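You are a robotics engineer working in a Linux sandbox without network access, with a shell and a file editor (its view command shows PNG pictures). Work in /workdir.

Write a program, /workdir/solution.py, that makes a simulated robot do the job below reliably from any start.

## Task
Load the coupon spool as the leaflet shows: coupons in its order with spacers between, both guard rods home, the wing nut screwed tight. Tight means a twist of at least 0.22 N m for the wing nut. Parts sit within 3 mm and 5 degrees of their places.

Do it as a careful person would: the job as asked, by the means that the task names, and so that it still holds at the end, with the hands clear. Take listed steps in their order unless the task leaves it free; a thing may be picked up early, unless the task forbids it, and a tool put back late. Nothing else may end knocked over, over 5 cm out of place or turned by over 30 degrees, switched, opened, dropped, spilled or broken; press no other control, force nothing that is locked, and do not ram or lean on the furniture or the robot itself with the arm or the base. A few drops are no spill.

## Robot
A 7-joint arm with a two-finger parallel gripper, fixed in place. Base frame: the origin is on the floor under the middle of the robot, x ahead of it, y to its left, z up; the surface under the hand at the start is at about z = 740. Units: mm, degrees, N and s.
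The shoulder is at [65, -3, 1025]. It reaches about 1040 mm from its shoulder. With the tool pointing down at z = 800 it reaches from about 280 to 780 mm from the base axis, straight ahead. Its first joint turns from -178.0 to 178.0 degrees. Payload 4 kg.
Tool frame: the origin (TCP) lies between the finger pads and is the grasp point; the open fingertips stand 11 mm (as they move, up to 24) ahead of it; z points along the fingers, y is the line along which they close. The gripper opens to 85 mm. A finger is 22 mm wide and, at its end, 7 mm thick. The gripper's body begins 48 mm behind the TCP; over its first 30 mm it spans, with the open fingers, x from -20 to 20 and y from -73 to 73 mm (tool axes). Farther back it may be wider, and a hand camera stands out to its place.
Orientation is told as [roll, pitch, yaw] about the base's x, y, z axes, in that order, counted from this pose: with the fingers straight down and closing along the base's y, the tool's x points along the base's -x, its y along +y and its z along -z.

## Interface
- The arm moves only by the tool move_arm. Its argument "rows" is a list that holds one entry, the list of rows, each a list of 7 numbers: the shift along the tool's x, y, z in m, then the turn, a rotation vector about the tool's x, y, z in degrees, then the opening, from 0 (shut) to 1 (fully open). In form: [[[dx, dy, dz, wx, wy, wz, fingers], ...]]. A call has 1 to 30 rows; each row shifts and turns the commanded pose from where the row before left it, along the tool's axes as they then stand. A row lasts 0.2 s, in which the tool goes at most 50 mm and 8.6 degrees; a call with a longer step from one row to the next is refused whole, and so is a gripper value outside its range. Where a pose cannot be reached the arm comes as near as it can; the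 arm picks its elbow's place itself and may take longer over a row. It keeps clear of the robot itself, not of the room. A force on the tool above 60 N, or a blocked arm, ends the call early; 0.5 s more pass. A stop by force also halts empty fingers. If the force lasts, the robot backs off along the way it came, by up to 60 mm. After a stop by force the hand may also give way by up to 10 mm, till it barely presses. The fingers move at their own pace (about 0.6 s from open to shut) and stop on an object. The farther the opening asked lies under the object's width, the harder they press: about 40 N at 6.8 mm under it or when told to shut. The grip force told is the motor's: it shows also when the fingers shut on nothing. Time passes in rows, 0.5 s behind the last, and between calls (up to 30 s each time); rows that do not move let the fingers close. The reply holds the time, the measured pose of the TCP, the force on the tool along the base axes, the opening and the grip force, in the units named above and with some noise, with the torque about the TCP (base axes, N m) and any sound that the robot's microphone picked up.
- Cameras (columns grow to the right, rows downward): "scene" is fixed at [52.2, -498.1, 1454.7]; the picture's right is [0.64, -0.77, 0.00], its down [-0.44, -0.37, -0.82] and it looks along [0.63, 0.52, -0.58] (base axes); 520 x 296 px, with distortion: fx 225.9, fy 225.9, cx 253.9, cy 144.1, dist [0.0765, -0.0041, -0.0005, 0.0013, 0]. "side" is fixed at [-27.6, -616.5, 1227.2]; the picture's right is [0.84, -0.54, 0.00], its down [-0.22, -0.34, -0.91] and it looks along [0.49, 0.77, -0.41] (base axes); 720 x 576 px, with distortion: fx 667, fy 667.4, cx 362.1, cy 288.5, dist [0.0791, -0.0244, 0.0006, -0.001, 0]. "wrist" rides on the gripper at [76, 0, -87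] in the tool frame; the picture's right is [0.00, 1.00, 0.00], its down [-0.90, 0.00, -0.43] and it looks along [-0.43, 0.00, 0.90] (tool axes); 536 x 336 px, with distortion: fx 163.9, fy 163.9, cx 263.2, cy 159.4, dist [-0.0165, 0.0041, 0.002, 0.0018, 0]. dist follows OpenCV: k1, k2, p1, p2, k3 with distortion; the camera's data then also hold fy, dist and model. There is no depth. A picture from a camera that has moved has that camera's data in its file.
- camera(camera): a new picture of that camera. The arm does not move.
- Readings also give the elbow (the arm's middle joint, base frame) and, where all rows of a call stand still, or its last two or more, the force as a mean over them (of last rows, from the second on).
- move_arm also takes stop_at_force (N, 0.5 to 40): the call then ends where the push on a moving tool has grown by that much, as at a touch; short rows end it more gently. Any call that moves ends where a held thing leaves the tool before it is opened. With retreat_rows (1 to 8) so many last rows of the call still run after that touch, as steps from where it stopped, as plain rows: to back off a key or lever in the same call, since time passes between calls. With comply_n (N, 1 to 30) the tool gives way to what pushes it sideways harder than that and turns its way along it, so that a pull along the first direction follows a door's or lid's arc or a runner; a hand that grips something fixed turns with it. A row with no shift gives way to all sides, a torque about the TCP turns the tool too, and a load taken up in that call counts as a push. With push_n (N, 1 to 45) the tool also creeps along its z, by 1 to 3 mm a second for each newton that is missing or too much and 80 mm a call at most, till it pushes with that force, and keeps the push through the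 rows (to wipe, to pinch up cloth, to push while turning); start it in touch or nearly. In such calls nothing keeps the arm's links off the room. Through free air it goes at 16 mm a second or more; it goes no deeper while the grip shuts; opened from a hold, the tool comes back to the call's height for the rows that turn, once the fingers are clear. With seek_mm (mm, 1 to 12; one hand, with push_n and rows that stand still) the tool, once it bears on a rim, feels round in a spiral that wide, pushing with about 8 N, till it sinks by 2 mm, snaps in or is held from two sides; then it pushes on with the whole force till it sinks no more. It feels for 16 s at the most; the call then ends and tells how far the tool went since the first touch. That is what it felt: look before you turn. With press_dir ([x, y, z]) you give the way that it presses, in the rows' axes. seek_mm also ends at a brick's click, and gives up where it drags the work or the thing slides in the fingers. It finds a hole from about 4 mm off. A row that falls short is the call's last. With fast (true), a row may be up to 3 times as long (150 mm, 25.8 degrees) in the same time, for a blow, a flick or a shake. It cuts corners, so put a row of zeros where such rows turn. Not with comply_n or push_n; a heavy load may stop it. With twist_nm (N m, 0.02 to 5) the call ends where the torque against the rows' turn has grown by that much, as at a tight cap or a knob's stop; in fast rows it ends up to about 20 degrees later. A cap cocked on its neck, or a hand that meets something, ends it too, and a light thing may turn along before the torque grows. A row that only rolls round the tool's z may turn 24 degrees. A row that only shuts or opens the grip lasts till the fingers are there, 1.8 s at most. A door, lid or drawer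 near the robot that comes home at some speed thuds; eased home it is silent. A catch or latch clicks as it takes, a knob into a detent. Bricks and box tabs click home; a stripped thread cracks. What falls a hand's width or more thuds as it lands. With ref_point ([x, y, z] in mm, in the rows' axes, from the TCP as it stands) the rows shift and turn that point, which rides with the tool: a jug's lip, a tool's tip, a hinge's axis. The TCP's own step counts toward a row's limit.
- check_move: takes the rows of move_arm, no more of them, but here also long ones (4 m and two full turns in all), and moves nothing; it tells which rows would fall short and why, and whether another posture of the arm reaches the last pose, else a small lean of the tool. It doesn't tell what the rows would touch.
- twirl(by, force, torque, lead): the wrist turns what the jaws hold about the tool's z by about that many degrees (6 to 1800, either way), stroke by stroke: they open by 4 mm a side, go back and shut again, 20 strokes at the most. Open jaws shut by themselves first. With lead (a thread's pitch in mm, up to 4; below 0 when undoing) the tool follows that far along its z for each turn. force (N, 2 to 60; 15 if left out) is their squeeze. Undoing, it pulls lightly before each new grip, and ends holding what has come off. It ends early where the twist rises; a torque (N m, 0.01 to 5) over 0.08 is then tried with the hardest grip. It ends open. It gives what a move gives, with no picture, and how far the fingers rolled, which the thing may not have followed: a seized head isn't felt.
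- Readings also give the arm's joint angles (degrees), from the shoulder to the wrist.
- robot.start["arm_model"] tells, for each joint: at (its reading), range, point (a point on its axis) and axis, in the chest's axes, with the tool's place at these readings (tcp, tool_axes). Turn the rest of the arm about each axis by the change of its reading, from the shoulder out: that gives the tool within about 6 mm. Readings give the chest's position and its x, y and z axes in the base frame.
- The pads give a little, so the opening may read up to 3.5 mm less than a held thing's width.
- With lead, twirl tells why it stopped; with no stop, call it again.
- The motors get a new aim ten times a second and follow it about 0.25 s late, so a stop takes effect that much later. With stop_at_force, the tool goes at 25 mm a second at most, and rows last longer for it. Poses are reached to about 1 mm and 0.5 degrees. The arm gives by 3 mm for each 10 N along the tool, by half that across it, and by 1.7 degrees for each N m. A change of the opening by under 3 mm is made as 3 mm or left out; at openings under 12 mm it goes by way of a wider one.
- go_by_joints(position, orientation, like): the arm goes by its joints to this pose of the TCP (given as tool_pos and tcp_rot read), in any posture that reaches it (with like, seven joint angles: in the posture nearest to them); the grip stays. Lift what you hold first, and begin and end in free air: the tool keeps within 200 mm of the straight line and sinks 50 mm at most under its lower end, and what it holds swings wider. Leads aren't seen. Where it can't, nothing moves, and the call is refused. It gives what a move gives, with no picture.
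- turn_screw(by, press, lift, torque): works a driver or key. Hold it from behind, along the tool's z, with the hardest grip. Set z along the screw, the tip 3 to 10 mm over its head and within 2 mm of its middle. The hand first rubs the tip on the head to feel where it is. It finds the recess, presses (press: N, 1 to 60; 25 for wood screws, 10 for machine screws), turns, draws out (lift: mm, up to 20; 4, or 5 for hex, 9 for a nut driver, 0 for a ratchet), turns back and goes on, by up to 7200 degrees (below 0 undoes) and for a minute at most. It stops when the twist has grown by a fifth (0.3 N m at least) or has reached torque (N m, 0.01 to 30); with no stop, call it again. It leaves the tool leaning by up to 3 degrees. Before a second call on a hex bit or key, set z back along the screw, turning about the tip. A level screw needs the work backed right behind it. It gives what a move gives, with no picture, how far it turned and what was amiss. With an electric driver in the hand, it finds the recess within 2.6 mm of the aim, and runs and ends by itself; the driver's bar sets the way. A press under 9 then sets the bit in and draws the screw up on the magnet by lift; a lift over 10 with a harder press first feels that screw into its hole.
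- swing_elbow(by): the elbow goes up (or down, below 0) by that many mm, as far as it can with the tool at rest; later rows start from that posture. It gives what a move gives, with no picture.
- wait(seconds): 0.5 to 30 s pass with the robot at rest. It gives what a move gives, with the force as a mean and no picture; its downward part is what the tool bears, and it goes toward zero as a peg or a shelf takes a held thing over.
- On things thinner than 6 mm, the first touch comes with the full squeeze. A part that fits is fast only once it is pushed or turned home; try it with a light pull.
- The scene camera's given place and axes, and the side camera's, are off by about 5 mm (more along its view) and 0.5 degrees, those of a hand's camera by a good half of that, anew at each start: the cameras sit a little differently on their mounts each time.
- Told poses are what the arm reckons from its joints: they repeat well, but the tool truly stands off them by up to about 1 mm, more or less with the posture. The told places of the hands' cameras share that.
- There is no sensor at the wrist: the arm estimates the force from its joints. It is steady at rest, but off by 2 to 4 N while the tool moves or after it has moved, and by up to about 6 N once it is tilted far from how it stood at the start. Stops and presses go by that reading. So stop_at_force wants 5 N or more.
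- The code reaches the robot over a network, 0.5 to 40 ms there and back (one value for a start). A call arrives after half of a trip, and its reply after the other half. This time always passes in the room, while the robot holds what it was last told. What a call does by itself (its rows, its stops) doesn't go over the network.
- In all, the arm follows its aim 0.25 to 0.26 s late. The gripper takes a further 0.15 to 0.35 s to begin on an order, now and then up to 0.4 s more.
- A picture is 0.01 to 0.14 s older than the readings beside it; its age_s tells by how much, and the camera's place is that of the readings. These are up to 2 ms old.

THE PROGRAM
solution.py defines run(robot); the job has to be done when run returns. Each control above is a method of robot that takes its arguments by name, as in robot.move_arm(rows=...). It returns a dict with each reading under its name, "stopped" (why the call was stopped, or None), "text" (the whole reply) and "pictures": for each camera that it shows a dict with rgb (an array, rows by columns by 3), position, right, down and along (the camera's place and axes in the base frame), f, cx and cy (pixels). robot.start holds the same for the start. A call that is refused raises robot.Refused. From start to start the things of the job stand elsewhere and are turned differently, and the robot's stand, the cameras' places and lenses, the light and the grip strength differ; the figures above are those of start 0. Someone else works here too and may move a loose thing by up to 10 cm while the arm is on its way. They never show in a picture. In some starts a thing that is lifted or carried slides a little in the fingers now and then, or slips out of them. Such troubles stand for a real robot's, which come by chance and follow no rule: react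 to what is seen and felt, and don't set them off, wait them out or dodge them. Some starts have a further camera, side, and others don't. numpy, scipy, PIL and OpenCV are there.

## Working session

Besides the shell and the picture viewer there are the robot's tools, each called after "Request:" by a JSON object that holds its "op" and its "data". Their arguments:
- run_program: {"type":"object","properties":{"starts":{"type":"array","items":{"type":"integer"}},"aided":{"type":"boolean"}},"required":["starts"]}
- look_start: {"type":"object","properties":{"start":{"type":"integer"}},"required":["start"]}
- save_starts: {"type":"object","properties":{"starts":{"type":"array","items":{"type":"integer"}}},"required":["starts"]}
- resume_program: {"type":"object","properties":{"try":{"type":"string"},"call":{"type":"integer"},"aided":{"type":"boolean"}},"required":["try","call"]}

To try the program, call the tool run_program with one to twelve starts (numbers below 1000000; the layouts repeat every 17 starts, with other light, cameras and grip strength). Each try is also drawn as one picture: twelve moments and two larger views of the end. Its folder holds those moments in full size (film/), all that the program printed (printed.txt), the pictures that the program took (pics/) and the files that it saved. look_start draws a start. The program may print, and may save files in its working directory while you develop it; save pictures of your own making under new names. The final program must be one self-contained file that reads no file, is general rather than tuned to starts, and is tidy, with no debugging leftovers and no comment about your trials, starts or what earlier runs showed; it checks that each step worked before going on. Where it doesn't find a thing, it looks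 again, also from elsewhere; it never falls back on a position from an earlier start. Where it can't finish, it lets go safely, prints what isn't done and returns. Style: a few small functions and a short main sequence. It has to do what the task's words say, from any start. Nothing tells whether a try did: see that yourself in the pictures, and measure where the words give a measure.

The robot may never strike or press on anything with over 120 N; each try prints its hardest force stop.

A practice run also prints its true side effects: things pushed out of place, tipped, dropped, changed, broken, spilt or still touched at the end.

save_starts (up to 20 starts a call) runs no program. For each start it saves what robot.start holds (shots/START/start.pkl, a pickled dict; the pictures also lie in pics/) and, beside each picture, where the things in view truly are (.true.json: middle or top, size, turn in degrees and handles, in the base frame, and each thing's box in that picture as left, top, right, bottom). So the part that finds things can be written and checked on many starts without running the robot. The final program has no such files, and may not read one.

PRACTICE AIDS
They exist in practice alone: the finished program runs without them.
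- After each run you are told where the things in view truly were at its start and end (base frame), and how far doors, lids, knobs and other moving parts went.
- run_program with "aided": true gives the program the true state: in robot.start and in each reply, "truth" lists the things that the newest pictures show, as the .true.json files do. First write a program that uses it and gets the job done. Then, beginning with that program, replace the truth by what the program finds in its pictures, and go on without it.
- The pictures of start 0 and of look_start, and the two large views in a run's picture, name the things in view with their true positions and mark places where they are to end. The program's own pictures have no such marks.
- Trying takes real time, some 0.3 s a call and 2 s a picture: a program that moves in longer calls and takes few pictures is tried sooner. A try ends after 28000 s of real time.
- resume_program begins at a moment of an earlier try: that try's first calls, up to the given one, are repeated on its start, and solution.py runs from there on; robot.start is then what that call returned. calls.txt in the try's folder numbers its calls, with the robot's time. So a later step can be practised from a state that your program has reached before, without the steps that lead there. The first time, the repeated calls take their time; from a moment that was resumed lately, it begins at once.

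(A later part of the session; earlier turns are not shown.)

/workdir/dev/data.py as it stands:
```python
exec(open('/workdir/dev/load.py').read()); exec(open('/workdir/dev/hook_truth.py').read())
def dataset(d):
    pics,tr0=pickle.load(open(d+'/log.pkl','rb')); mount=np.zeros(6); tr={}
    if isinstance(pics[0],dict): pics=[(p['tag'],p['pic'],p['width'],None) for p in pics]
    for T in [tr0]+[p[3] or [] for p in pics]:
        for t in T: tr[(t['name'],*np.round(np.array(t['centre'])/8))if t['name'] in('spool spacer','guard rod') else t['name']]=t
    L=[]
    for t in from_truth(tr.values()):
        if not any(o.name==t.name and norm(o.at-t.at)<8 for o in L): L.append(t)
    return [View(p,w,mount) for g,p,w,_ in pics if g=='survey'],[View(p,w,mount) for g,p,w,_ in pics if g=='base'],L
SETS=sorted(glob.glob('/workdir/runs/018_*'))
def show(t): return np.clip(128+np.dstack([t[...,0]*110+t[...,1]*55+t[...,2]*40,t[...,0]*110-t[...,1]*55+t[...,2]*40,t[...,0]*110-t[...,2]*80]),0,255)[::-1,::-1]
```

```bash
cd /workdir; cat src/c_arm.py src/d_map.py
```

```text
# ---------------------------------------------------------------- moving the arm

def to_polar(tool):
    """A pose as the wrist's distance and bearing from the arm's axis, height, spin and tilt."""
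    wrist, heading = placed(tool, -WRIST * UP) - SHOULDER, heading_of(tool)
    tilt = numbers(inv(hand_pose((0, 0, 0), heading)) @ tool)[3:]
    return np.r_[norm(wrist[:2]), bearing(wrist), tool[2, 3], wrap(heading - bearing(wrist)), tilt]


def from_polar(out, azimuth, height, spin, *tilt):
    wrist = placed(pose(SHOULDER, azimuth * UP), (out, 0, 0))
    tool = hand_pose(wrist, azimuth + spin) @ pose(turn=tilt) @ pose(WRIST * UP)
    return raised(tool, height - tool[2, 3])


def in_reach(tool):
    """The pose, shifted towards or away from the arm's axis as far as the reach demands."""
    wrist = placed(tool, -WRIST * UP) - SHOULDER
    out = np.sqrt(max(np.clip(norm(wrist), *REACH) ** 2 - wrist[2] ** 2, 0))
    return pose(np.r_[wrist[:2] * (out / norm(wrist[:2]) - 1), 0]) @ tool


def reachable(tool):
    return np.allclose(in_reach(tool), tool) and abs(to_polar(tool)[3]) <= MAX_SPIN


def sampled(curve, step):
    """Poses along curve(0) to curve(1), close enough to be one row each; the last one twice."""
    marks = [curve(s) for s in np.linspace(0, 1, 9)]
    strides = np.array([numbers(inv(a) @ b) for a, b in zip(marks, marks[1:])])
    count = 8 * max(norm(strides[:, :3], axis=1).max() / step, norm(strides[:, 3:], axis=1).max() / 8)
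    return [curve(s) for s in np.linspace(0, 1, int(count) + 2)[1:]] + [marks[-1]]


def line(start, end, step=35):
    change = numbers(inv(start) @ end)
    return sampled(lambda s: start @ pose(s * change[:3], s * change[3:]), step)


class Arm:
    """The robot, moved by poses. Rows add to the commanded pose, which aim keeps track of."""

    def __init__(self, robot):
        self.robot, self.reading = robot, robot.start
        self.aim, self.opening = self.tool, 85.0

    @property
    def tool(self):
        frame = pose(self.reading["tool_pos"])
        frame[:3, :3] = Rotation.from_euler("xyz", self.reading["tcp_rot"], degrees=True).as_matrix() * [-1, 1, -1]
        return frame

    @property
    def width(self):
        return self.reading["width"]

    def rows(self, path):
        """The rows that lead from aim through the poses, in the robot's tenths, and where each ends."""
        rows, passed = [], [self.aim]
        for target in path:
            stride = numbers(inv(passed[-1]) @ target).round(1)
            rows.append(np.r_[stride[:3] / 1000, stride[3:], self.opening / 85].tolist())
            passed.append(passed[-1] @ pose(stride[:3], stride[3:]))
        return [rows], passed

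    def follow(self, path, **options):
        """Goes through the poses. Returns why the arm was stopped, or None."""
        for first in range(0, len(path), 30):
            rows, passed = self.rows(path[first:first + 30])
            self.reading, self.aim = self.robot.move_arm(rows=rows, **options), passed[-1]
            stopped = self.reading["stopped"]
            if stopped:
                way = [p for a, b in zip(passed, passed[1:]) for p in line(a, b, 0.5)]
                nearest = min(way, key=lambda p: norm(numbers(inv(p) @ self.tool)))
                self.aim = nearest if "on the row's line" in stopped else self.tool
                return stopped
        return None

    def move(self, path):
        """Goes through poses in free air, then draws aim towards the measured pose."""
        stopped = self.follow(path)
        if stopped:
            raise Trouble(f"the arm was stopped: {stopped}")
        off, play = numbers(inv(self.aim) @ self.tool), np.repeat([1.5, 0.5], 3)
        off -= 0.9 * off.clip(-play, play)
        self.aim = self.aim @ pose(off[:3], off[3:])
        if norm(off) > 6:
            raise Trouble("the arm fell short of its aim")

    def slide(self, target, step=35):
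        self.move(line(self.aim, target, step))

    def feel(self, target, force=7):
        """Goes slowly towards target and stops at a touch. Returns how far short it ended."""
        self.follow(line(self.aim, target, 5), stop_at_force=force)
        return norm(self.tool[:3, 3] - target[:3, 3])

    def arc(self, start, end):
        """Poses from start to end round the arm's axis, without winding up the wrist."""
        a, b, roll = to_polar(start), to_polar(end), self.reading["joint angles"][6]
        if abs(a[3]) > 150:
            a[3] = roll + wrap(a[3] - roll)
        return sampled(lambda s: from_polar(*(a + s * (b - a))), 40)

    def unwind(self):
        """Swings the elbow back over the line from shoulder to wrist; long ways let it drift aside."""
        turn, pitch, swivel, *_ = self.reading["joint angles"]
        if abs(swivel) > 18 and abs(pitch) > 12 and abs(turn - to_polar(self.tool)[1]) < 70:
            self.reading = self.robot.swing_elbow(by=100)

    def set_opening(self, opening):
        self.opening = float(np.clip(opening, 0, 85))
        self.follow([self.aim])

    def twist(self):
        """One reading of the torque about the upright."""
        return self.robot.wait(seconds=0.5)["wrist_torque"][2]

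# ---------------------------------------------------------------- finding things on the bench

MAP_STEP = 2.5
MAP_CELLS = np.mgrid[-100:920:MAP_STEP, -480:900:MAP_STEP].transpose(1, 2, 0)
TO_TINTS = np.array([[0.4, 0.4, 0.4], [3, -3, 0], [1.5, 1.5, -3]], np.float32).T / 3     # light, red, yellow
PALETTE = [("bench", -0.02, 0, 0), ("grey", -0.05, 0.16, -0.04), ("white", 0.12, 0.16, -0.03),
           ("black", -0.22, 0.16, -0.04), ("red", -0.12, 1.15, 0.55), ("orange", -0.04, 0.6, 0.7),
           ("yellow", -0.16, 0.22, 0.33), ("yellow", 0.06, 0.3, 0.68), ("green", -0.02, -0.4, 0.08)]


def top_view(views, height):
    """The median tints at this height, as seen from above, less the bench's own."""
    points, layers = np.dstack([MAP_CELLS, np.full(MAP_CELLS.shape[:2], height)]), []
    for view in views:
        tints, hand = np.log(view.rgb + 12) @ TO_TINTS, np.zeros(view.rgb.shape[:2], np.uint8)
        for body in ([placed(view.tool, s.points) for s in hand_solids(view.width)[:7]]
                     + [points_of(t.kind.solids, t.pose) for t in view.load]):
            cv2.fillConvexPoly(hand, cv2.convexHull(view.pixels(body).astype(np.int32)), 1)
        tints[cv2.dilate(hand, np.ones((9, 9))) > 0] = np.nan
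        layer = cv2.remap(tints, view.pixels(points).astype(np.float32), None, cv2.INTER_LINEAR,
                          borderValue=[np.nan] * 3)
        rays = points - view.camera[:3, 3]
        layer[norm(rays[..., :2], axis=2) > -1.4 * rays[..., 2]] = np.nan
        layers.append(layer)
    layers = np.sort(layers, 0)
    count = np.isfinite(layers).sum(0, keepdims=True)
    tints = sum(np.take_along_axis(layers, k, 0)[0] for k in ((count - 1).clip(0) // 2, count // 2)) / 2
    seen = tints[count[0, ..., 0] > 0]
    return tints - np.median(seen[seen[:, 1] < np.percentile(seen[:, 1], 30)], 0)


def colour_map(views):
    """A mask for each colour on the bench top, seen from above; "any" is all but the bare bench."""
    tints = top_view(views, BENCH + 15)
    unlike = [norm(tints - np.float32(tint), axis=2) for _, *tint in PALETTE]
    masks = {entry[0]: np.zeros(tints.shape[:2], bool) for entry in PALETTE}
    for (colour, *_), here in zip(PALETTE, unlike == np.min(unlike, 0)):
        masks[colour] |= here
    bare = cv2.erode(np.uint8(masks["bench"]), np.ones((5, 5)))
    outline = max(cv2.findContours(bare, cv2.RETR_EXTERNAL, cv2.CHAIN_APPROX_SIMPLE)[0], key=cv2.contourArea)
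    top = (cv2.fillConvexPoly(bare * 0, cv2.convexHull(outline), 1) > 0) & np.isfinite(tints[..., 0])
    masks["any"] = ~masks["bench"]
    masks["bulky"] = grown(~grown(masks["bench"], 20), 20)
    return {colour: mask & top for colour, mask in masks.items()}


def grown(mask, margin):
    return cv2.dilate(np.uint8(mask), np.ones((int(2 * margin / MAP_STEP) + 1,) * 2)) > 0


def footprints(things, margin):
    """The cells that the things cover."""
    mask = np.zeros(MAP_CELLS.shape[:2], np.uint8)
    for thing in things:
        corners = (points_of(thing.kind.solids, thing.pose)[:, :2] - MAP_CELLS[0, 0]) / MAP_STEP
        cv2.fillConvexPoly(mask, cv2.convexHull(corners[:, ::-1].round().astype(np.int32)), 1)
    return grown(mask, margin)


def likely_spots(inside, outside, size):
    """The three poses, with their merits, at which an outline of this size best parts the two masks."""
    offsets = around(MAP_STEP * (norm(size) // (2 * MAP_STEP) + 6), MAP_STEP)
    cells, half, merits = np.dstack(np.meshgrid(offsets, offsets, 0, indexing="ij")), np.divide(size, 2), []
    for angle in range(0, 180 if len(size) == 2 else 1, 5):
        spots = np.abs(placed(pose(turn=-angle * UP), cells)[..., :2])
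        beyond = (spots - half).max(2) if len(size) == 2 else norm(spots, axis=2) - half
        merits.append(sum(cv2.filter2D(np.float32(mask), -1, band / band.sum(), borderType=cv2.BORDER_CONSTANT)
                          for mask, band in ((inside, np.abs(beyond + 5) < 4), (outside, np.abs(beyond - 7) < 4))) - 1)
    merit, angles = np.max(merits, 0), 5 * np.argmax(merits, 0)
    for _ in range(3):
        cell = np.unravel_index(merit.argmax(), merit.shape)
        spot = pose((*MAP_CELLS[cell], BENCH), angles[cell] * UP)
        yield spot if spot[:3, 1] @ spot[:3, 3] > 0 else spot @ pose(turn=180 * UP), merit[cell]
        merit[norm(MAP_CELLS - MAP_CELLS[cell], axis=2) < 20] = -1


def nearest_views(views, thing):
    return sorted(views, key=lambda view: norm(view.camera[:3, 3] - thing.at))[:3]


def find_one(name, views, masks, found):
    """The likeliest thing of this name that is not among those found, or None."""
    for holder, side in product([t for t in found if t.name == "holder" and name == "rod"], (-1, 1)):
        rod = Thing(name, holder.pose @ pose(np.multiply(HOLDER_SLOT, (side, 1, 1))))
        if all(norm(t.at - rod.at) > 20 for t in found) and locate(rod, nearest_views(views, rod), found, 6) > 0.5:
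            return rod
    kind, coupon, best, least = KINDS[name], name in LEAFLET_ORDER, None, 0.8
    inside = masks[kind.colour] & ~footprints([t for t in found if t.name != "board"], 8)
    outside = ~masks[kind.colour] if coupon else masks["bench"] | masks["grey"] & bool(kind.holds)
    for spot, merit in likely_spots(inside, outside, kind.size):
        thing = Thing(name, spot)
        support = merit > 0.15 and locate(thing, nearest_views(views, thing), found, 9, resting_poses(thing, found))
        if merit + support > least:
            best, least = thing, merit + support
        if support > 0.65:
            break
    return best


def find_things(views, masks, names):
    """Black things are looked for last, when the others' shadows are accounted for."""
    found = []
    for name in sorted(names, key=lambda name: KINDS[name].colour == "black"):
        found += filter(None, [find_one(name, views, masks, found)])
    return found
```

```bash
cd /workdir; cat src/e_plan.py src/f_steps.py
```

```text
# ---------------------------------------------------------------- planning

Grip = namedtuple("Grip", "width middle depth way lean")


class Cell:
    """The arm, and what is known about the things around it."""

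    def __init__(self, robot):
        self.arm, self.mount = Arm(robot), np.zeros(6)
        self.loose = []         # on the bench, the spool base among them
        self.fitted = {}        # on the spool, each with its pose on the base
        self.held = None        # in the hand, with its pose in the tool's axes
        self.grip = None        # how it is held
        self.origin = None      # where it was picked up
        self.clutter = None     # map cells that hold what is no part of the job

    @property
    def things(self):
        return self.loose + list(self.fitted)

    @property
    def base(self):
        return self.named("base")[0]

    def named(self, *names):
        return [t for t in self.things if t.name in names]

    def look(self):
        picture = self.arm.robot.camera(camera="wrist")["pictures"]["wrist"]
        return View(picture, self.arm.width, self.mount, self.held)


def clearance(tool, opening, things):
    """The least room between the hand at this pose and the things or the bench."""
    hand = hand_solids(int(opening))
    gaps = [gap_between(hand, tool, t) for t in things if norm((t.at - tool[:3, 3])[:2]) < 420]
    return min(gaps + [points_of(hand[2:3] + hand[5:], tool)[:, 2].min() - BENCH])


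def crowding(tools, opening, things):
    """A cost for the hand coming close to things at these poses."""
    room = min(clearance(tool, opening, things) for tool in tools)
    return 3 * max(0, 12 - room) if room > 1.5 else np.inf


def strain(tool, rise):
    """A cost for how awkward the pose is for the arm, which must also reach rise above it."""
    _, _, _, spin, _, lean, _ = to_polar(tool)
    return max(lean, -1.3 * lean) + abs(spin) / 20 if reachable(tool) and reachable(raised(tool, rise)) else np.inf


def cheapest(options, rough, extra):
    """The least sum of two costs, and its option. extra is worked out only where it can matter."""
    least, best = np.inf, None
    for cost, option in sorted((rough(option), option) for option in options):
        if cost < least:
            cost += extra(option)
        if cost < least:
            least, best = cost, option
    return least, best


def seat(cell, name):
    """Where the next part of this name belongs on the base, and from how far above that it goes on."""
    if name == "rod":
        foot = np.array([ROD_HOLE * (-1) ** sum(t.name == "rod" for t in cell.fitted), 0, PLATE])
        mouth = placed(cell.fitted[cell.named("bar")[0]], (foot[0], 0, KINDS["bar"].thick))
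        return pose(mouth, np.degrees(np.cross(UP, mouth - foot) / norm(mouth - foot))), SHAFT
    level = NUT_START if name == "nut" else COLLAR + sum(t.kind.thick for t in cell.fitted)
    return pose(level * UP, BAR_LEAD * UP), POST - level


def place_pose(cell, load, turn, depth):
    """The tool's pose that has the load, turned about its axis, this deep on the post or in the bar."""
    place, entry = seat(cell, load.name)
    return cell.base.pose @ place @ pose((entry - depth) * UP, turn * UP) @ inv(load.pose)


def plan_place(cell, load, width):
    """The cost of the easiest way to put the load on, and the turn that it then has."""
    depth = SHAFT - 14 if load.name == "rod" else 11
    return cheapest(ALONG if load.name == "bar" else ANY_WAY,
                    lambda turn: strain(place_pose(cell, load, turn, depth), depth + 25),
                    lambda turn: crowding([place_pose(cell, load, turn, depth)], width + 10,
                                          cell.named("base", "holder", "leaflet") + list(cell.fitted)[-3:]))


def closing_line(thing, grip):
    return (thing.pose @ pose(turn=grip.way * UP))[:3, 0]


def grip_pose(cell, thing, grip):
    """The tool's pose for this grip, with the fingertips clear of what the thing rests on."""
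    middle, sin = placed(thing.pose, grip.middle * UP), np.sin(np.radians(grip.lean))
    depth = min(grip.depth, middle[2] - floor_under(middle, cell.loose) - 1.2)
    aside = 11 * sin * abs(sin)     # brings the thing towards the pads' lower corner
    ahead = (depth - (11 - abs(aside)) * abs(sin)) / np.sqrt(1 - sin ** 2)
    tool = hand_pose(middle, bearing(closing_line(thing, grip)) + 90, grip.lean)
    return tool @ pose((aside, 0, ahead - fingertips(grip.width)))


def plan_grip(cell, thing):
    """The easiest grip by which the thing can be both picked up and put on."""
    def rough(grip):
        slant = np.degrees(abs(closing_line(thing, grip)[2]))
        second_choice = grip.width != thing.kind.holds[0][0]
        hides_shaft = thing.name == "rod" and thing.upright and grip.lean > 16
        return np.inf if slant > 25 or hides_shaft else (
            strain(grip_pose(cell, thing, grip), CLEAR) + slant + 40 * second_choice)

    def extra(grip):
        tool, others = grip_pose(cell, thing, grip), [t for t in cell.things if t is not thing]
        cost = crowding([raised(tool, height) for height in (0, 35, 80, 130)], grip.width + 16, others)
        return cost + (cost < np.inf and plan_place(cell, Thing(thing.name, inv(tool) @ thing.pose), grip.width)[0])

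    _, grip = cheapest([Grip(*hold, way, lean) for *hold, ways in thing.kind.holds for way in ways
                        for lean in range(-40, 57, 8)], rough, extra)
    if not grip:
        raise Trouble(f"there is no way to grip the {thing.name}")
    return grip


def overhead(cell, tool, extra=0):
    """The pose above this one at which hand and load pass over post and rods."""
    points = [points_of(hand_solids(int(cell.arm.opening)), tool)]
    points += [points_of(cell.held.kind.solids, tool @ cell.held.pose)] if cell.held else []
    return in_reach(raised(tool, max(0, BENCH + CLEAR + extra - np.vstack(points)[:, 2].min())))


def travel(cell, target):
    """Goes up, across and down to target, higher where the leaflet is in the way."""
    arm = cell.arm
    arc = [arm.aim] + arm.arc(overhead(cell, arm.aim), overhead(cell, target))
    for extra in (0, 50, 100):
        across = [overhead(cell, tool, extra) for tool in arc]
        if all(clearance(tool, arm.opening, cell.named("leaflet")) > 15 for tool in across[1:-2]):
            break
    marks = [arm.aim] + across + [target]
    arm.move([tool for a, b in zip(marks, marks[1:]) for tool in line(a, b, 45)[:-1]] + [target])

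# ---------------------------------------------------------------- looking round

def view_from(cell, tool):
    travel(cell, in_reach(tool))
    cell.arm.unwind()
    return cell.look()


def above(point, height, spin=0):
    return hand_pose((point[0], point[1], BENCH + height), bearing(point - SHOULDER) + spin)


def calibrate(cell, views):
    """Finds how the wrist camera really sits, from the survey and close views of the base."""
    marks = cell.loose = find_things(views, colour_map(views), ["base", "board", "leaflet", "bar"])
    if not cell.named("base"):
        raise Trouble("the spool base was not found")
    close = [view_from(cell, above(cell.base.at, height, spin)) for spin, height in ((-110, 210), (0, 185), (110, 210))]
    fit(cell.named("base", "board", "bar"), views + close, marks, spans=(6, 4, 3, 2, 1.5, 1.5, 1.5), calibrate=True)


def survey(cell, attempt):
    """Looks over the whole bench, each time from somewhat elsewhere, and finds what is still loose."""
    shift, first = -(7 * attempt % 16), cell.clutter is None
    cell.arm.opening = cell.arm.opening if cell.held else 85
    views = [view_from(cell, from_polar(out, azimuth + shift, BENCH + 320, 0, 0, 20, 0))
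             for out, azimuths in ((200, (95, 55, 15, -25)), (440, (-20, 5, 30, 55, 80))) for azimuth in azimuths]
    if first:
        calibrate(cell, views)
    masks, before = colour_map(views), cell.base.pose
    masks = {colour: mask if first else mask & ~cell.clutter for colour, mask in masks.items()}
    found = find_things(views, masks, FIXTURES + STEPS[len(cell.fitted) + bool(cell.held):])
    if "base" not in [t.name for t in found]:
        raise Trouble("the spool base was not found")
    cell.loose = found
    if cell.base.pose[:3, 0] @ before[:3, 0] < 0:
        cell.base.pose = cell.base.pose @ pose(turn=180 * UP)
    follow_base(cell)
    if first:
        complete = len(found) == len(FIXTURES + STEPS)
        cell.clutter = grown(masks["any"] & ~footprints(found, 30), 8) & complete


def follow_base(cell):
    for thing, place in cell.fitted.items():
        thing.pose = cell.base.pose @ place


def measure(cell, thing, views, reach):
    if locate(thing, views, cell.things, reach) < 0.5:
        raise Trouble(f"the {thing.name} is not where it was")


def measure_part(cell, part, views, reach):
    """Measures a loose part. One that fell may lie otherwise than it seemed from afar, or aslant."""
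    support = locate(part, views, cell.things, reach)
    if support < 0.7:
        others = [t for t in cell.things if t is not part]
        trials = [Thing(part.name, part.pose) for _ in range(2)]
        locate(trials[0], views, others, reach + 3, resting_poses(part, others))
        fit(trials[1:], views, others, np.array([8, 8, 8, 15, 15, 8]), (8, 6, 4, 3, 2, 1.5, 1.5))
        for trial in trials:
            if quality(trial, views, others) > support + 0.08:
                part.pose, support = trial.pose, quality(trial, views, others)
    if support < 0.5:
        raise Trouble(f"the {part.name} is not where it was")


def measure_spool(cell, views, reach):
    """Measures the base, and the top bar once it is on."""
    measure(cell, cell.base, views, reach)
    follow_base(cell)
    for bar in [t for t in cell.fitted if t.name == "bar"]:
        measure(cell, bar, views, 4)
        cell.fitted[bar] = inv(cell.base.pose) @ bar.pose


def measure_load(cell, view):
    """Measures where the held part is in the hand; it may have slid down or swung."""
    load, start = view.load[0], view.load[0].pose
    for ranges in ({"x": around(1, 0.5), "ry": around(2, 0.5)}, {"z": around(8, 0.5) - 4, "ry": around(20, 1)}):
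        load.pose = start
        search(load, [view], [], heading_of(view.tool), y=around(1, 0.5), **ranges)
        fit([load], [view], [], np.array([0.8, 0.8, 1.5, 2, 2, 2]), (2, 1.5, 1.5, 1.5))
        if quality(load, [view], []) > 0.6:
            cell.held.pose = inv(view.tool) @ load.pose
            return True
    return False


# ---------------------------------------------------------------- handling parts

def pick(cell, thing):
    """Looks from above and from close by, then grips the thing and lifts it."""
    arm, grip = cell.arm, plan_grip(cell, thing)
    arm.opening = min(85, grip.width + 40)
    views = [view_from(cell, overhead(cell, grip_pose(cell, thing, grip)))]
    measure_part(cell, thing, views, 6)
    for tall in cell.named("base", "holder"):
        if norm((tall.at - thing.at)[:2]) < 200:
            measure(cell, tall, views, 4)
    arm.opening = grip.width + 16
    arm.slide(raised(grip_pose(cell, thing, grip), 32))
    measure_part(cell, thing, [cell.look()], 3)
    tool = grip_pose(cell, thing, grip)
    arm.slide(raised(tool, 28))
    if arm.feel(tool) > 2.5:
        raise Trouble(f"the fingers met something beside the {thing.name}")
    arm.set_opening(grip.width - 8)
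    if abs(arm.width - grip.width) > 3.6:
        arm.set_opening(grip.width + 16)
        raise Trouble(f"the {thing.name} was not gripped squarely")
    cell.loose.remove(thing)
    cell.held, cell.grip, cell.origin = Thing(thing.name, inv(arm.tool) @ thing.pose), grip, thing.pose
    arm.slide(raised(arm.aim, 45), 12)


def let_go(cell):
    cell.arm.set_opening(cell.grip.width + 12)
    cell.held = None
    cell.arm.slide(raised(cell.arm.aim, 30), 15)


def put_back(cell):
    """Sets the held part down where it was picked up."""
    tool = cell.origin @ inv(cell.held.pose)
    travel(cell, raised(tool, 45))
    cell.arm.feel(tool)
    let_go(cell)


def beside(cell, tool):
    """A pose near this one at which the camera sees the held part against the bare bench."""
    tip = cell.held.pose @ pose(-SHAFT * UP * (cell.held.name == "rod"))

    def backdrop(pose_):
        eye, point = (pose_ @ CAMERA_ON_TOOL)[:3, 3], (pose_ @ tip)[:3, 3]
        spot = point + (point - eye) * (point[2] - BENCH) / max(eye[2] - point[2], 20)
        sight = np.linspace(point, spot, 8)[3:]
        return min(s.gap(placed(inv(t.pose), sight)) for t in cell.things for s in t.kind.solids)

    shifts = [pose(turn=way * UP)[:3, 0] * far for far in (50, 75) for way in ANY_WAY[::2]]
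    return max((in_reach(pose(shift) @ tool) for shift in shifts), key=lambda p: min(backdrop(p), 25))


def line_up(cell):
    """Brings the held part to just above its post or hole, measuring both. Returns its turn, or None."""
    arm, (_, turn) = cell.arm, plan_place(cell, cell.held, cell.grip.width)
    if turn is None:
        return None
    first = view_from(cell, beside(cell, overhead(cell, place_pose(cell, cell.held, turn, -22))))
    measure_spool(cell, [first], 8)
    if not measure_load(cell, first):
        return None
    arm.move(line(arm.aim, place_pose(cell, cell.held, turn, -22)))
    arm.slide(place_pose(cell, cell.held, turn, -8), 10)
    measure_spool(cell, [first, cell.look()], 2)
    arm.slide(place_pose(cell, cell.held, turn, -5))
    return turn


def lower(cell, turn):
    """Lowers the held part as far as the hand can follow it. Backs out if it sticks."""
    arm, start, depth = cell.arm, cell.arm.aim, 10
    near, entry = [cell.base] + list(cell.fitted)[-3:], seat(cell, cell.held.name)[1]
    while depth + 2 <= entry and min(clearance(place_pose(cell, cell.held, turn, depth + 1), opening, near)
                                     for opening in (cell.grip.width, cell.grip.width + 12)) > 2:
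        depth += 1
    if arm.feel(place_pose(cell, cell.held, turn, depth), 8) < 4:
        return True
    arm.slide(start, 12)
    return False


def confirm(cell, name):
    """Looks whether the part sits in its place, and if so counts it as fitted."""
    place = cell.base.pose @ seat(cell, name)[0]
    cell.arm.opening = 85
    for spin in (0, 90):
        view = view_from(cell, above(place[:3, 3], CLEAR + 15, spin))
        measure_spool(cell, [view], 5)
        part = Thing(name, cell.base.pose @ seat(cell, name)[0])
        guesses = [part.pose @ pose(turn=turn * UP) for turn in range(0, 180, 10)] if name == "nut" else []
        if locate(part, [view], cell.things, 4 if name == "bar" else 1.5, guesses) > 0.55:
            cell.fitted[part] = inv(cell.base.pose) @ part.pose
            return True
    return False


def fit_part(cell, name, again):
    """One step of the leaflet: fetches the part and puts it on."""
    if again and not cell.held and confirm(cell, name):
        return
    if not cell.held:
        parts = [t for t in cell.loose if t.name == name]
        if not parts:
            raise Trouble(f"the {name} was not found")
        pick(cell, min(parts, key=lambda t: norm(t.at - SHOULDER)))
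    for _ in range(3):
        turn = line_up(cell)
        if turn is not None and lower(cell, turn):
            let_go(cell)
            if not confirm(cell, name):
                raise Trouble(f"the {name} is not seen in its place")
            return
    put_back(cell)
    raise Trouble(f"the {name} would not go on")


# ---------------------------------------------------------------- the wing nut

def measure_nut(cell, nut):
    """Measures spool and nut. Returns the pose for gripping its hub, wound up for a stroke."""
    view = cell.look()
    measure_spool(cell, [view], 4)
    nut.pose[:2, 3] = cell.base.at[:2]
    search(nut, [view], cell.things, z=around(1.5, 0.5), rz=around(90, 3))
    fit([nut], [view], cell.things, np.array([0.2, 0.2, 1, 0.01, 0.01, 5]), (2, 1.5, 1.5))
    if quality(nut, [view], cell.things) < 0.45:
        raise Trouble("the nut is not seen on the post")
    cell.fitted[nut] = inv(cell.base.pose) @ nut.pose
    nut.pose[:2, 3] = cell.base.at[:2]
    tools = [grip_pose(cell, nut, Grip(*nut.kind.holds[0][:3], way, 0)) for way in ACROSS]
    return min(tools, key=lambda tool: abs(to_polar(tool)[3] - 50))


def stroke(cell, twists):
    """Turns the gripped nut as far as the wrist goes, feeling the twist at rests. True once it is tight."""
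    arm, facing, step = cell.arm, bearing(cell.base.pose[:3, 0]), 15
    while to_polar(arm.aim)[3] > -95:
        step = min(step, to_polar(arm.aim)[3] + 100)
        arm.follow(line(arm.aim, arm.aim @ pose(turn=step * UP)))
        idle, readings = np.median(twists), [arm.twist() for _ in range(3)]
        while len(readings) < 14 and np.mean(readings) - idle > 0.12:
            readings.append(arm.twist())
        twists.append(np.mean(readings))
        step = np.clip(200 * (TIGHT + 0.02 - twists[-1] + idle), 8, 45)
        if twists[-1] - idle > 0.15:
            measure_spool(cell, [cell.look()], 6)
            if twists[-1] - idle > TIGHT or abs(wrap(bearing(cell.base.pose[:3, 0]) - facing)) > 4:
                return True
    return False


def tighten(cell, name, again):
    """Screws the nut down by its hub, half a turn at a time."""
    arm, nut, twists = cell.arm, cell.named(name)[0], [0.0]
    arm.opening = 54
    travel(cell, above(cell.base.at, CLEAR + 15))
    tool = measure_nut(cell, nut)
    travel(cell, raised(tool, 25))
    if arm.feel(tool) > 2.5:
        raise Trouble("the fingers met something beside the nut")
    for _ in range(20):
        arm.set_opening(10)
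        tight = stroke(cell, twists)
        arm.set_opening(54)
        tool = measure_nut(cell, nut)
        if tight:
            return
        arm.move(arm.arc(arm.aim, tool))
    raise Trouble("the nut does not come tight")


# ---------------------------------------------------------------- the job

def persist(cell, step, name):
    """Does a step; after any trouble it looks over the bench and tries again."""
    for attempt in range(6):
        try:
            if attempt or cell.clutter is None:
                survey(cell, attempt)
            return step(cell, name, attempt > 0)
        except (Trouble, cell.arm.robot.Refused) as trouble:
            print(f"Trouble with the {name}: {trouble}")
            if cell.held and cell.arm.width < cell.grip.width - 4:
                cell.held = None
            if not cell.held and cell.arm.width < 30:
                cell.arm.set_opening(30)
    raise Trouble(f"the {name} could not be done")


def run(robot):
    cell = Cell(robot)
    try:
        for name in STEPS:
            persist(cell, fit_part, name)
        persist(cell, tighten, "nut")
        print("The spool is loaded and its nut is tight.")
    except Trouble as trouble:
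        print(f"Not done: {', '.join(STEPS[len(cell.fitted):] + ['tightening'])}; {trouble}.")
    if cell.held:
        put_back(cell)
    cell.arm.slide(overhead(cell, cell.arm.aim, 60))
```

```bash
cd /workdir; cat dev/build.sh dev/hook_log.py dev/sub.py dev/pics.py dev/tw.py dev/test_fit.py dev/util.py
```

```text
#!/bin/bash
# build.sh [dev files...]
cd /workdir; cat src/*.py > solution.py
for f in "$@"; do echo >> solution.py; cat dev/$f.py >> solution.py; done
python3 -m py_compile solution.py && wc -l solution.py
import pickle,time,os,traceback
exec(open('/workdir/dev/util.py').read())
_TILES=[];_N=[0];_CALLS=[0];_LOG=open('log.txt','w');_QUIET=[0];_PICS=[];_TRUTH=[None];_CELL=[None]
def log(*a): print(f'[{_CALLS[0]}]',*a,file=_LOG,flush=True)
_print=print
def print(*a,**k):
    if 'file' not in k: log('PRINT',*a)
    _print(*a,**k)
def _err(thing):
    if not _TRUTH[0]: return ''
    c=[t for t in _TRUTH[0] if (t['name'].split()[0] if t['name'].endswith('coupon') else t['name'].split()[-1])==thing.name]
    if not c: return 'no truth'
    pts=np.vstack([s.points for s in thing.kind.solids]); mid=placed(thing.pose,(pts.min(0)+pts.max(0))/2)
    t=min(c,key=lambda t:norm(np.array(t['centre'])-mid))
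    return f"err {mid-t['centre']} true tilt {t['tilt']} yaw {t['yaw']}"
_quality=quality
def quality(thing,views,others):
    q=_quality(thing,views,others)
    if not _QUIET[0]:
        im=overlay(views[-1],[thing],others,out=240); cv2.putText(im,f'{_CALLS[0]} {thing.name} {q:.2f}',(3,14),0,.45,(255,255,0),1); _TILES.append(im)
        log(f'  q {thing.name} {q:.2f} at',thing.at,'tilt %.1f yaw %.1f'%(np.degrees(np.arccos(thing.pose[2,2].clip(-1,1))),bearing(thing.pose[:3,0])),_err(thing),'HELD' if thing in views[-1].load else '')
    return q
_find_things=find_things
def find_things(views,masks,names):
    _QUIET[0]+=1
    try: F=_find_things(views,masks,names)
    finally: _QUIET[0]-=1
    log('found',' '.join(f'{t.name}{t.at.round().astype(int).tolist()}{"" if t.upright else "L"}' for t in F),'MISSING' if len(F)<len(names) else '')
    return F
def _traced(name):
    f=globals()[name]
    def g(cell,*a):
        _CELL[0]=cell
        if name in('fit_part','tighten'): save_state(cell,f'{_CALLS[0]}')
        log('>',name,*[getattr(x,'name',x) for x in a if not isinstance(x,(list,np.ndarray,View))])
        r=f(cell,*a)
        if r is not None and not isinstance(r,np.ndarray): log('<',name,r)
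        return r
    globals()[name]=g
for _n in 'survey pick put_back line_up lower confirm fit_part tighten stroke plan_grip let_go'.split():
    if _n in globals(): _traced(_n)
class Counted:
    def __init__(s,r): s._r=r; s.start=r.start
    def __getattr__(s,k):
        f=getattr(s._r,k)
        if k=='Refused': return f
        def g(**a):
            r=f(**a); _CALLS[0]+=1
            if k=='camera':
                _TRUTH[0]=r.get('truth'); c=_CELL[0]
                p=r['pictures']['wrist']
                _PICS.append(dict(call=_CALLS[0],pic={**p,'rgb':cv2.imencode('.png',p['rgb'])[1]},width=c and c.arm.width,truth=_TRUTH[0],held=c and c.held and (c.held.name,c.held.pose.copy()),things=c and [(t.name,t.pose.copy()) for t in c.things],mount=c and c.mount.copy()))
            elif k=='wait': log('    wait T',r['wrist_torque'],'F',r['wrist_force'])
            elif k!='check_move':
                if k=='swing_elbow' and 0: return r
                log('    mv',len(a['rows'][0]) if 'rows' in a else k,{x:y for x,y in a.items() if x!='rows'} or '',r['tool_pos'],r['tcp_rot'],'F',r['wrist_force'],'w',r['width'],r['grip_force'],'j',np.round(r['joint angles']).astype(int).tolist(),'t',r['time'],('STOP '+r['stopped']) if r['stopped'] else '')
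                if 'sound' in r['text'] or 'hear' in r['text']: log('  TEXT',[l for l in r['text'].split('\n') if 'sound' in l or 'hear' in l])
            return r
        return g
def save_state(cell,tag):
    a=cell.arm; T=lambda t:(t.name,t.pose)
    pickle.dump(dict(mount=cell.mount,aim=a.aim,opening=a.opening,calls=_CALLS[0],loose=[T(t) for t in cell.loose],fitted=[(t.name,p) for t,p in cell.fitted.items()],held=cell.held and T(cell.held),grip=cell.grip and tuple(cell.grip),origin=cell.origin,clutter=None if cell.clutter is None else np.packbits(cell.clutter),reading={k:v for k,v in a.reading.items() if k not in('pictures','truth')}),open(f'state_{tag}.pkl','wb'))
def load_state(robot,f):
    d=pickle.load(open(f,'rb')); robot.start={**d['reading'],**robot.start}; cell=Cell(robot); a=cell.arm
    cell.mount[:]=d['mount'];a.aim=d['aim'];a.opening=d['opening'];_CALLS[0]=d['calls']
    cell.loose=[Thing(n,p) for n,p in d['loose']];cell.fitted={Thing(n,p):p for n,p in d['fitted']};follow_base(cell)
    cell.held=d['held'] and Thing(*d['held']); cell.grip=d['grip'] and Grip(*d['grip']); cell.origin=d['origin']
    cell.clutter=None if d['clutter'] is None else np.unpackbits(d['clutter'])[:MAP_CELLS[...,0].size].reshape(MAP_CELLS.shape[:2])>0
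    return cell
_run=run
def run(robot):
    try: _run(Counted(robot))
    except Exception: log(traceback.format_exc()); raise
    finally:
        for i in range(0,len(_TILES),40): cv2.imwrite(f'tiles{i//40}.jpg',np.clip(grid(_TILES[i:i+40],8),0,255).astype(np.uint8)[...,::-1])
        pickle.dump(_PICS,open('pics.pkl','wb'))
def sub(f,a,b,n=1):
    f='/workdir/src/'+f+'.py' if '/' not in f else f
    s=open(f).read(); assert s.count(a)>=1,(f,a); open(f,'w').write(s.replace(a,b,n))
def fn(f,name,new,indent=''):
    """replace function name in file f by text new"""
    import re
    f='/workdir/src/'+f+'.py'; s=open(f).read()
    m=re.search(rf'^{indent}def {name}\(.*?(?=\n+(?:{indent}\S|\S|\Z)(?<!\n {{{len(indent)+1}}}))',s,re.S|re.M)
    lines=s[m.start():].split('\n'); k=1
    while k<len(lines) and (not lines[k].strip() or lines[k].startswith(indent+' ')): k+=1
    while not lines[k-1].strip(): k-=1
    open(f,'w').write(s[:m.start()]+new.strip('\n')+'\n'+'\n'.join(lines[k:]))
exec(open('/workdir/dev/load.py').read())
def nm(t): return t['name'].split()[0] if t['name'].endswith('coupon') else t['name'].split()[-1]
def mid(name):
    pts=np.vstack([s.points for s in KINDS[name].solids]); return (pts.min(0)+pts.max(0))/2
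def pics(run): return pickle.load(open(run+'/pics.pkl','rb'))
def view_of(p,held=True):
    pic={**p['pic'],'rgb':cv2.imdecode(p['pic']['rgb'],1)}
    return View(pic,p['width'],p['mount'].copy(),held and p['held'] and Thing(*p['held']))
def truth_of(p,name,at):
    c=[t for t in p['truth'] if nm(t)==name]
    return min(c,key=lambda t:norm(np.array(t['centre'])-at)) if c else None
import sys,re,numpy as np
on=False;w=[];out=[]
for l in open(sys.argv[1]+'/log.txt'):
    if '> tighten' in l: on=True
    if not on: continue
    m=re.search(r'wait T \[(.*?)\]',l)
    if m: w.append(float(m.group(1).split(',')[2])); continue
    if w: out.append(f'T{np.mean(w):.2f}({len(w)})'); w=[]
    m=re.search(r'mv \d+ .*?\[(.*?)\] \[(.*?)\] F.* w ([\d.]+) ',l)
    if m: out.append(f"y{float(m.group(2).split(',')[2]):.0f}w{float(m.group(3)):.0f}")
    m=re.search(r'q (\w+) ([\d.]+) at \[(.*?)\] tilt .* yaw (\S+) err \[(.*?)\] true tilt (\S+) yaw (\S+)',l)
    if m: out.append(f"<{m.group(1)} q{m.group(2)} {m.group(4)}/{m.group(7)}"+(f" z{float(m.group(3).split()[2]):.1f} e{float(m.group(5).split()[2]):.1f}" if m.group(1)=='nut' else '')+">")
    if '> stroke' in l or 'PRINT' in l: print(' '.join(out)); out=[l.split()[0]]
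    if 'PRINT' in l: print(l.strip()); 
    if 'PRINT' in l and len(sys.argv)<3: break
print(' '.join(out))
import os; os.environ['OMP_NUM_THREADS']=os.environ['OPENBLAS_NUM_THREADS']='1'
exec(open('dev/pics.py').read()); cv2.setNumThreads(1)
from multiprocessing import Pool
def one(run):
    P=pics(run); mount=np.zeros(6)
    def V(p): v=view_of(p); v.mount=mount; return v
    S=[V(p) for p in P[:12]]
    F=find_things(S[:9],colour_map(S[:9]),['base','board','leaflet','bar'])
    fit([t for t in F if t.name!='leaflet'],S,F,spans=(6,4,3,2,1.5,1.5,1.5),calibrate=True)
    res={}
    for p in P[12:]:
        T=[Thing(*t) for t in p['things']]; v=V(p); R=v.tool[:3,:3].T
        if p['held']:
            L=v.load[0]; tr=truth_of(p,L.name,L.at); b=[t for t in T if t.name=='base'][0]; tb=truth_of(p,'base',b.at)
            if not tr or not tb or tr['tilt']>0 and L.name!='rod': continue
            b.pose[2,3]=740; qb=locate(b,[v],T,4); eb=R@np.r_[b.at[:2]-tb['centre'][:2],0]
            key='aside' if norm((L.at-b.at)[:2])>20 else 'over'
            res.setdefault('base '+key,[]).append([*eb[:2],qb])
            if L.name!='rod':
                L.pose=pose((*tr['centre'][:2],tr['foot_top_z'][0]),bearing(L.pose[:3,0])*UP)
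                fit([L],[v],[],np.array([1.5,1.5,.7,.7,.7,2]),(3,2,1.5,1.5)); e=R@np.r_[L.at[:2]-tr['centre'][:2],0]
                res.setdefault('load '+(L.name if L.name in('scaled','spacer') else 'other'),[]).append([*e[:2],quality(L,[v],[])])
        elif 30<p['width']<66:
            t=min(T,key=lambda t:norm((t.at-v.tool[:3,3])[:2])); tr=truth_of(p,t.name,placed(t.pose,mid(t.name)))
            if not tr or not t.kind.holds or v.tool[2,3]-t.at[2]>75 or t.name=='nut' or norm((t.at-tr['centre'])[:2])>8: continue
            t.pose=pose((*tr['centre'][:2],tr['foot_top_z'][0]+132*(t.name=='rod')),bearing(t.pose[:3,0])*UP)
            q=locate(t,[v],T,3); e=R@np.r_[t.at[:2]-tr['centre'][:2],0]
            res.setdefault('pick '+(t.name if t.name in('scaled','spacer','rod') else 'other'),[]).append([*e[:2],q])
    return run[5:]+f' {mount}\n   '+' | '.join(f'{k} {np.mean(r,0)[0]:.1f},{np.mean(r,0)[1]:.1f} q{np.min(r,0)[2]:.2f}' for k,r in sorted(res.items()))
with Pool(2) as p:
    for r in p.map(one,sys.argv[1:]): print(r)
def save(im,f='tmp/a.png'): cv2.imwrite(f,np.clip(im,0,255).astype(np.uint8)[...,::-1])
def grid(ims,cols):
    ims=list(ims)
    while len(ims)%cols: ims.append(ims[0]*0)
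    return np.vstack([np.hstack(ims[i:i+cols]) for i in range(0,len(ims),cols)])
def overlay(v,things,others=(),size=None,out=360):
    uv=np.vstack([v.pixels(placed(t.pose,v.outline(t,others)[0])) for t in things])
    if not len(uv): uv=v.pixels(things[0].at[None])
    c=(uv.min(0)+uv.max(0))/2; size=size or max(50,1.3*np.ptp(uv,axis=0).max()); k=out/size
    A=np.array([[k,0,(size/2-c[0])*k],[0,k,(size/2-c[1])*k]])
    im=np.ascontiguousarray(cv2.warpAffine(v.rgb,A,(out,out),flags=cv2.INTER_CUBIC))
    for u in uv@A[:,:2].T+A[:,2]: cv2.circle(im,tuple(int(round(a)) for a in u),0,(255,0,255),2)
    return im
np.set_printoptions(precision=2,suppress=True,linewidth=200)
def loadview(run,n,mount,width=85):
    import json
    import glob
    f=[x for x in sorted(glob.glob(f'{run}/pics/*_wrist.json')) if not x.endswith('/000_wrist.json')][n-1]
    d=json.load(open(f));d['rgb']=cv2.imread(f[:-4]+'png')[...,::-1]
    return View(d,width,mount)
```

View /workdir/start0/pics/000_side.png

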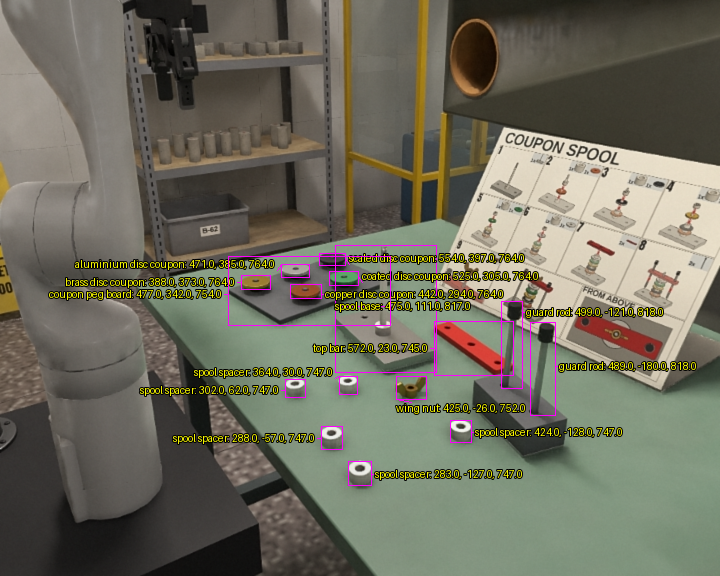

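```bash
cd /workdir; ls runs | tail -20; ls runs/022_start4 | head -50; cat dev/main4.py; cat dev/load.py dev/test_find.py; nproc; free -g
```

```text
018_start24
018_start25
018_start26
018_start27
018_start28
018_start29
018_start30
018_start31
018_start32
018_start33
018_start34
019_start0
020_start0
021_start0
021_start1
021_start2
022_start0
022_start1
022_start3
022_start4
calls.txt
film
film.png
log.txt
pics
pics.pkl
printed.txt
solution.py
state_106.pkl
state_125.pkl
state_144.pkl
state_163.pkl
state_182.pkl
state_201.pkl
state_220.pkl
state_239.pkl
state_274.pkl
state_293.pkl
state_30.pkl
state_312.pkl
state_49.pkl
state_68.pkl
state_87.pkl
tiles0.jpg
tiles1.jpg
tiles2.jpg
tiles3.jpg
tiles4.jpg
def run(robot):
    r=robot.start; print(r['joint angles'],r['elbow'],r['tool_pos'],r['tcp_rot'],r['time'])
    for by in (400,400):
        r=robot.swing_elbow(by=by); print(r['text'])
    arm=Arm(robot); arm.reading=r; arm.aim=arm.tool
    arm.slide(raised(arm.aim,-30)); print(arm.reading['joint angles'],arm.reading['tool_pos'])
import glob,pickle,json,sys,time
for f in sorted(glob.glob('/workdir/src/*.py'))+['/workdir/dev/util.py']: exec(compile(open(f).read(),f,'exec'))
import os; os.environ['OMP_NUM_THREADS']=os.environ['OPENBLAS_NUM_THREADS']='1'
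exec(open('dev/data.py').read())
from multiprocessing import Pool
cv2.setNumThreads(1)
_bo=likely_spots;_lo=locate;_f=find_one;LOG=[];OUT=[]
def likely_spots(*a):
    for p,m in _bo(*a): LOG.append(f'{m*100:.0f}'); yield p,m
def locate(t,*a):
    q=_lo(t,*a); LOG.append(f'q{q*100:.0f}'); return q
def find_one(n,*a):
    LOG.clear(); t=_f(n,*a); c=[l for l in L if l.name==n]; e='?' if t else '-'
    if c and t:
        l=min(c,key=lambda l:norm(l.at-t.at)); e=f'{norm(l.at-t.at):.0f}'
        if not t.kind.round and n!='board': e+=f'/{wrap(bearing(l.pose[:3,0])-bearing(t.pose[:3,0]),180):.0f}'
        if l.upright!=t.upright: e+='!'
    if len(LOG)>2 or not t or (c and norm(l.at-t.at)>3) or n in('leaflet','nut','holder') or '!' in e: OUT.append(f'{n[:3]} {",".join(LOG)} e{e}')
    return t
def one(d):
    global L
    S,B,L=dataset(d); t0=time.time(); V=S+B
    F=find_things(S,colour_map(S),['base','board','bar'])
    fit(F,V,F,spans=(6,4,3,2,1.5,1.5,1.5),calibrate=True); OUT.clear(); t1=time.time()
    F=find_things(S,colour_map(S),['base','board','holder','leaflet','bar']+list(LEAFLET_ORDER)+['spacer']*5+['rod']*2+['nut'])
    return d[-2:]+' '+' | '.join(OUT)+f' {t1-t0:.0f}+{time.time()-t1:.0f}s '
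with Pool(2) as p:
    for r in p.map(one,SETS+sorted(glob.glob('runs/006_*'))): print(r)
2
               total        used        free      shared  buff/cache   available
Mem:               3           0           3           0           0           3
Swap:              0           0           0
```

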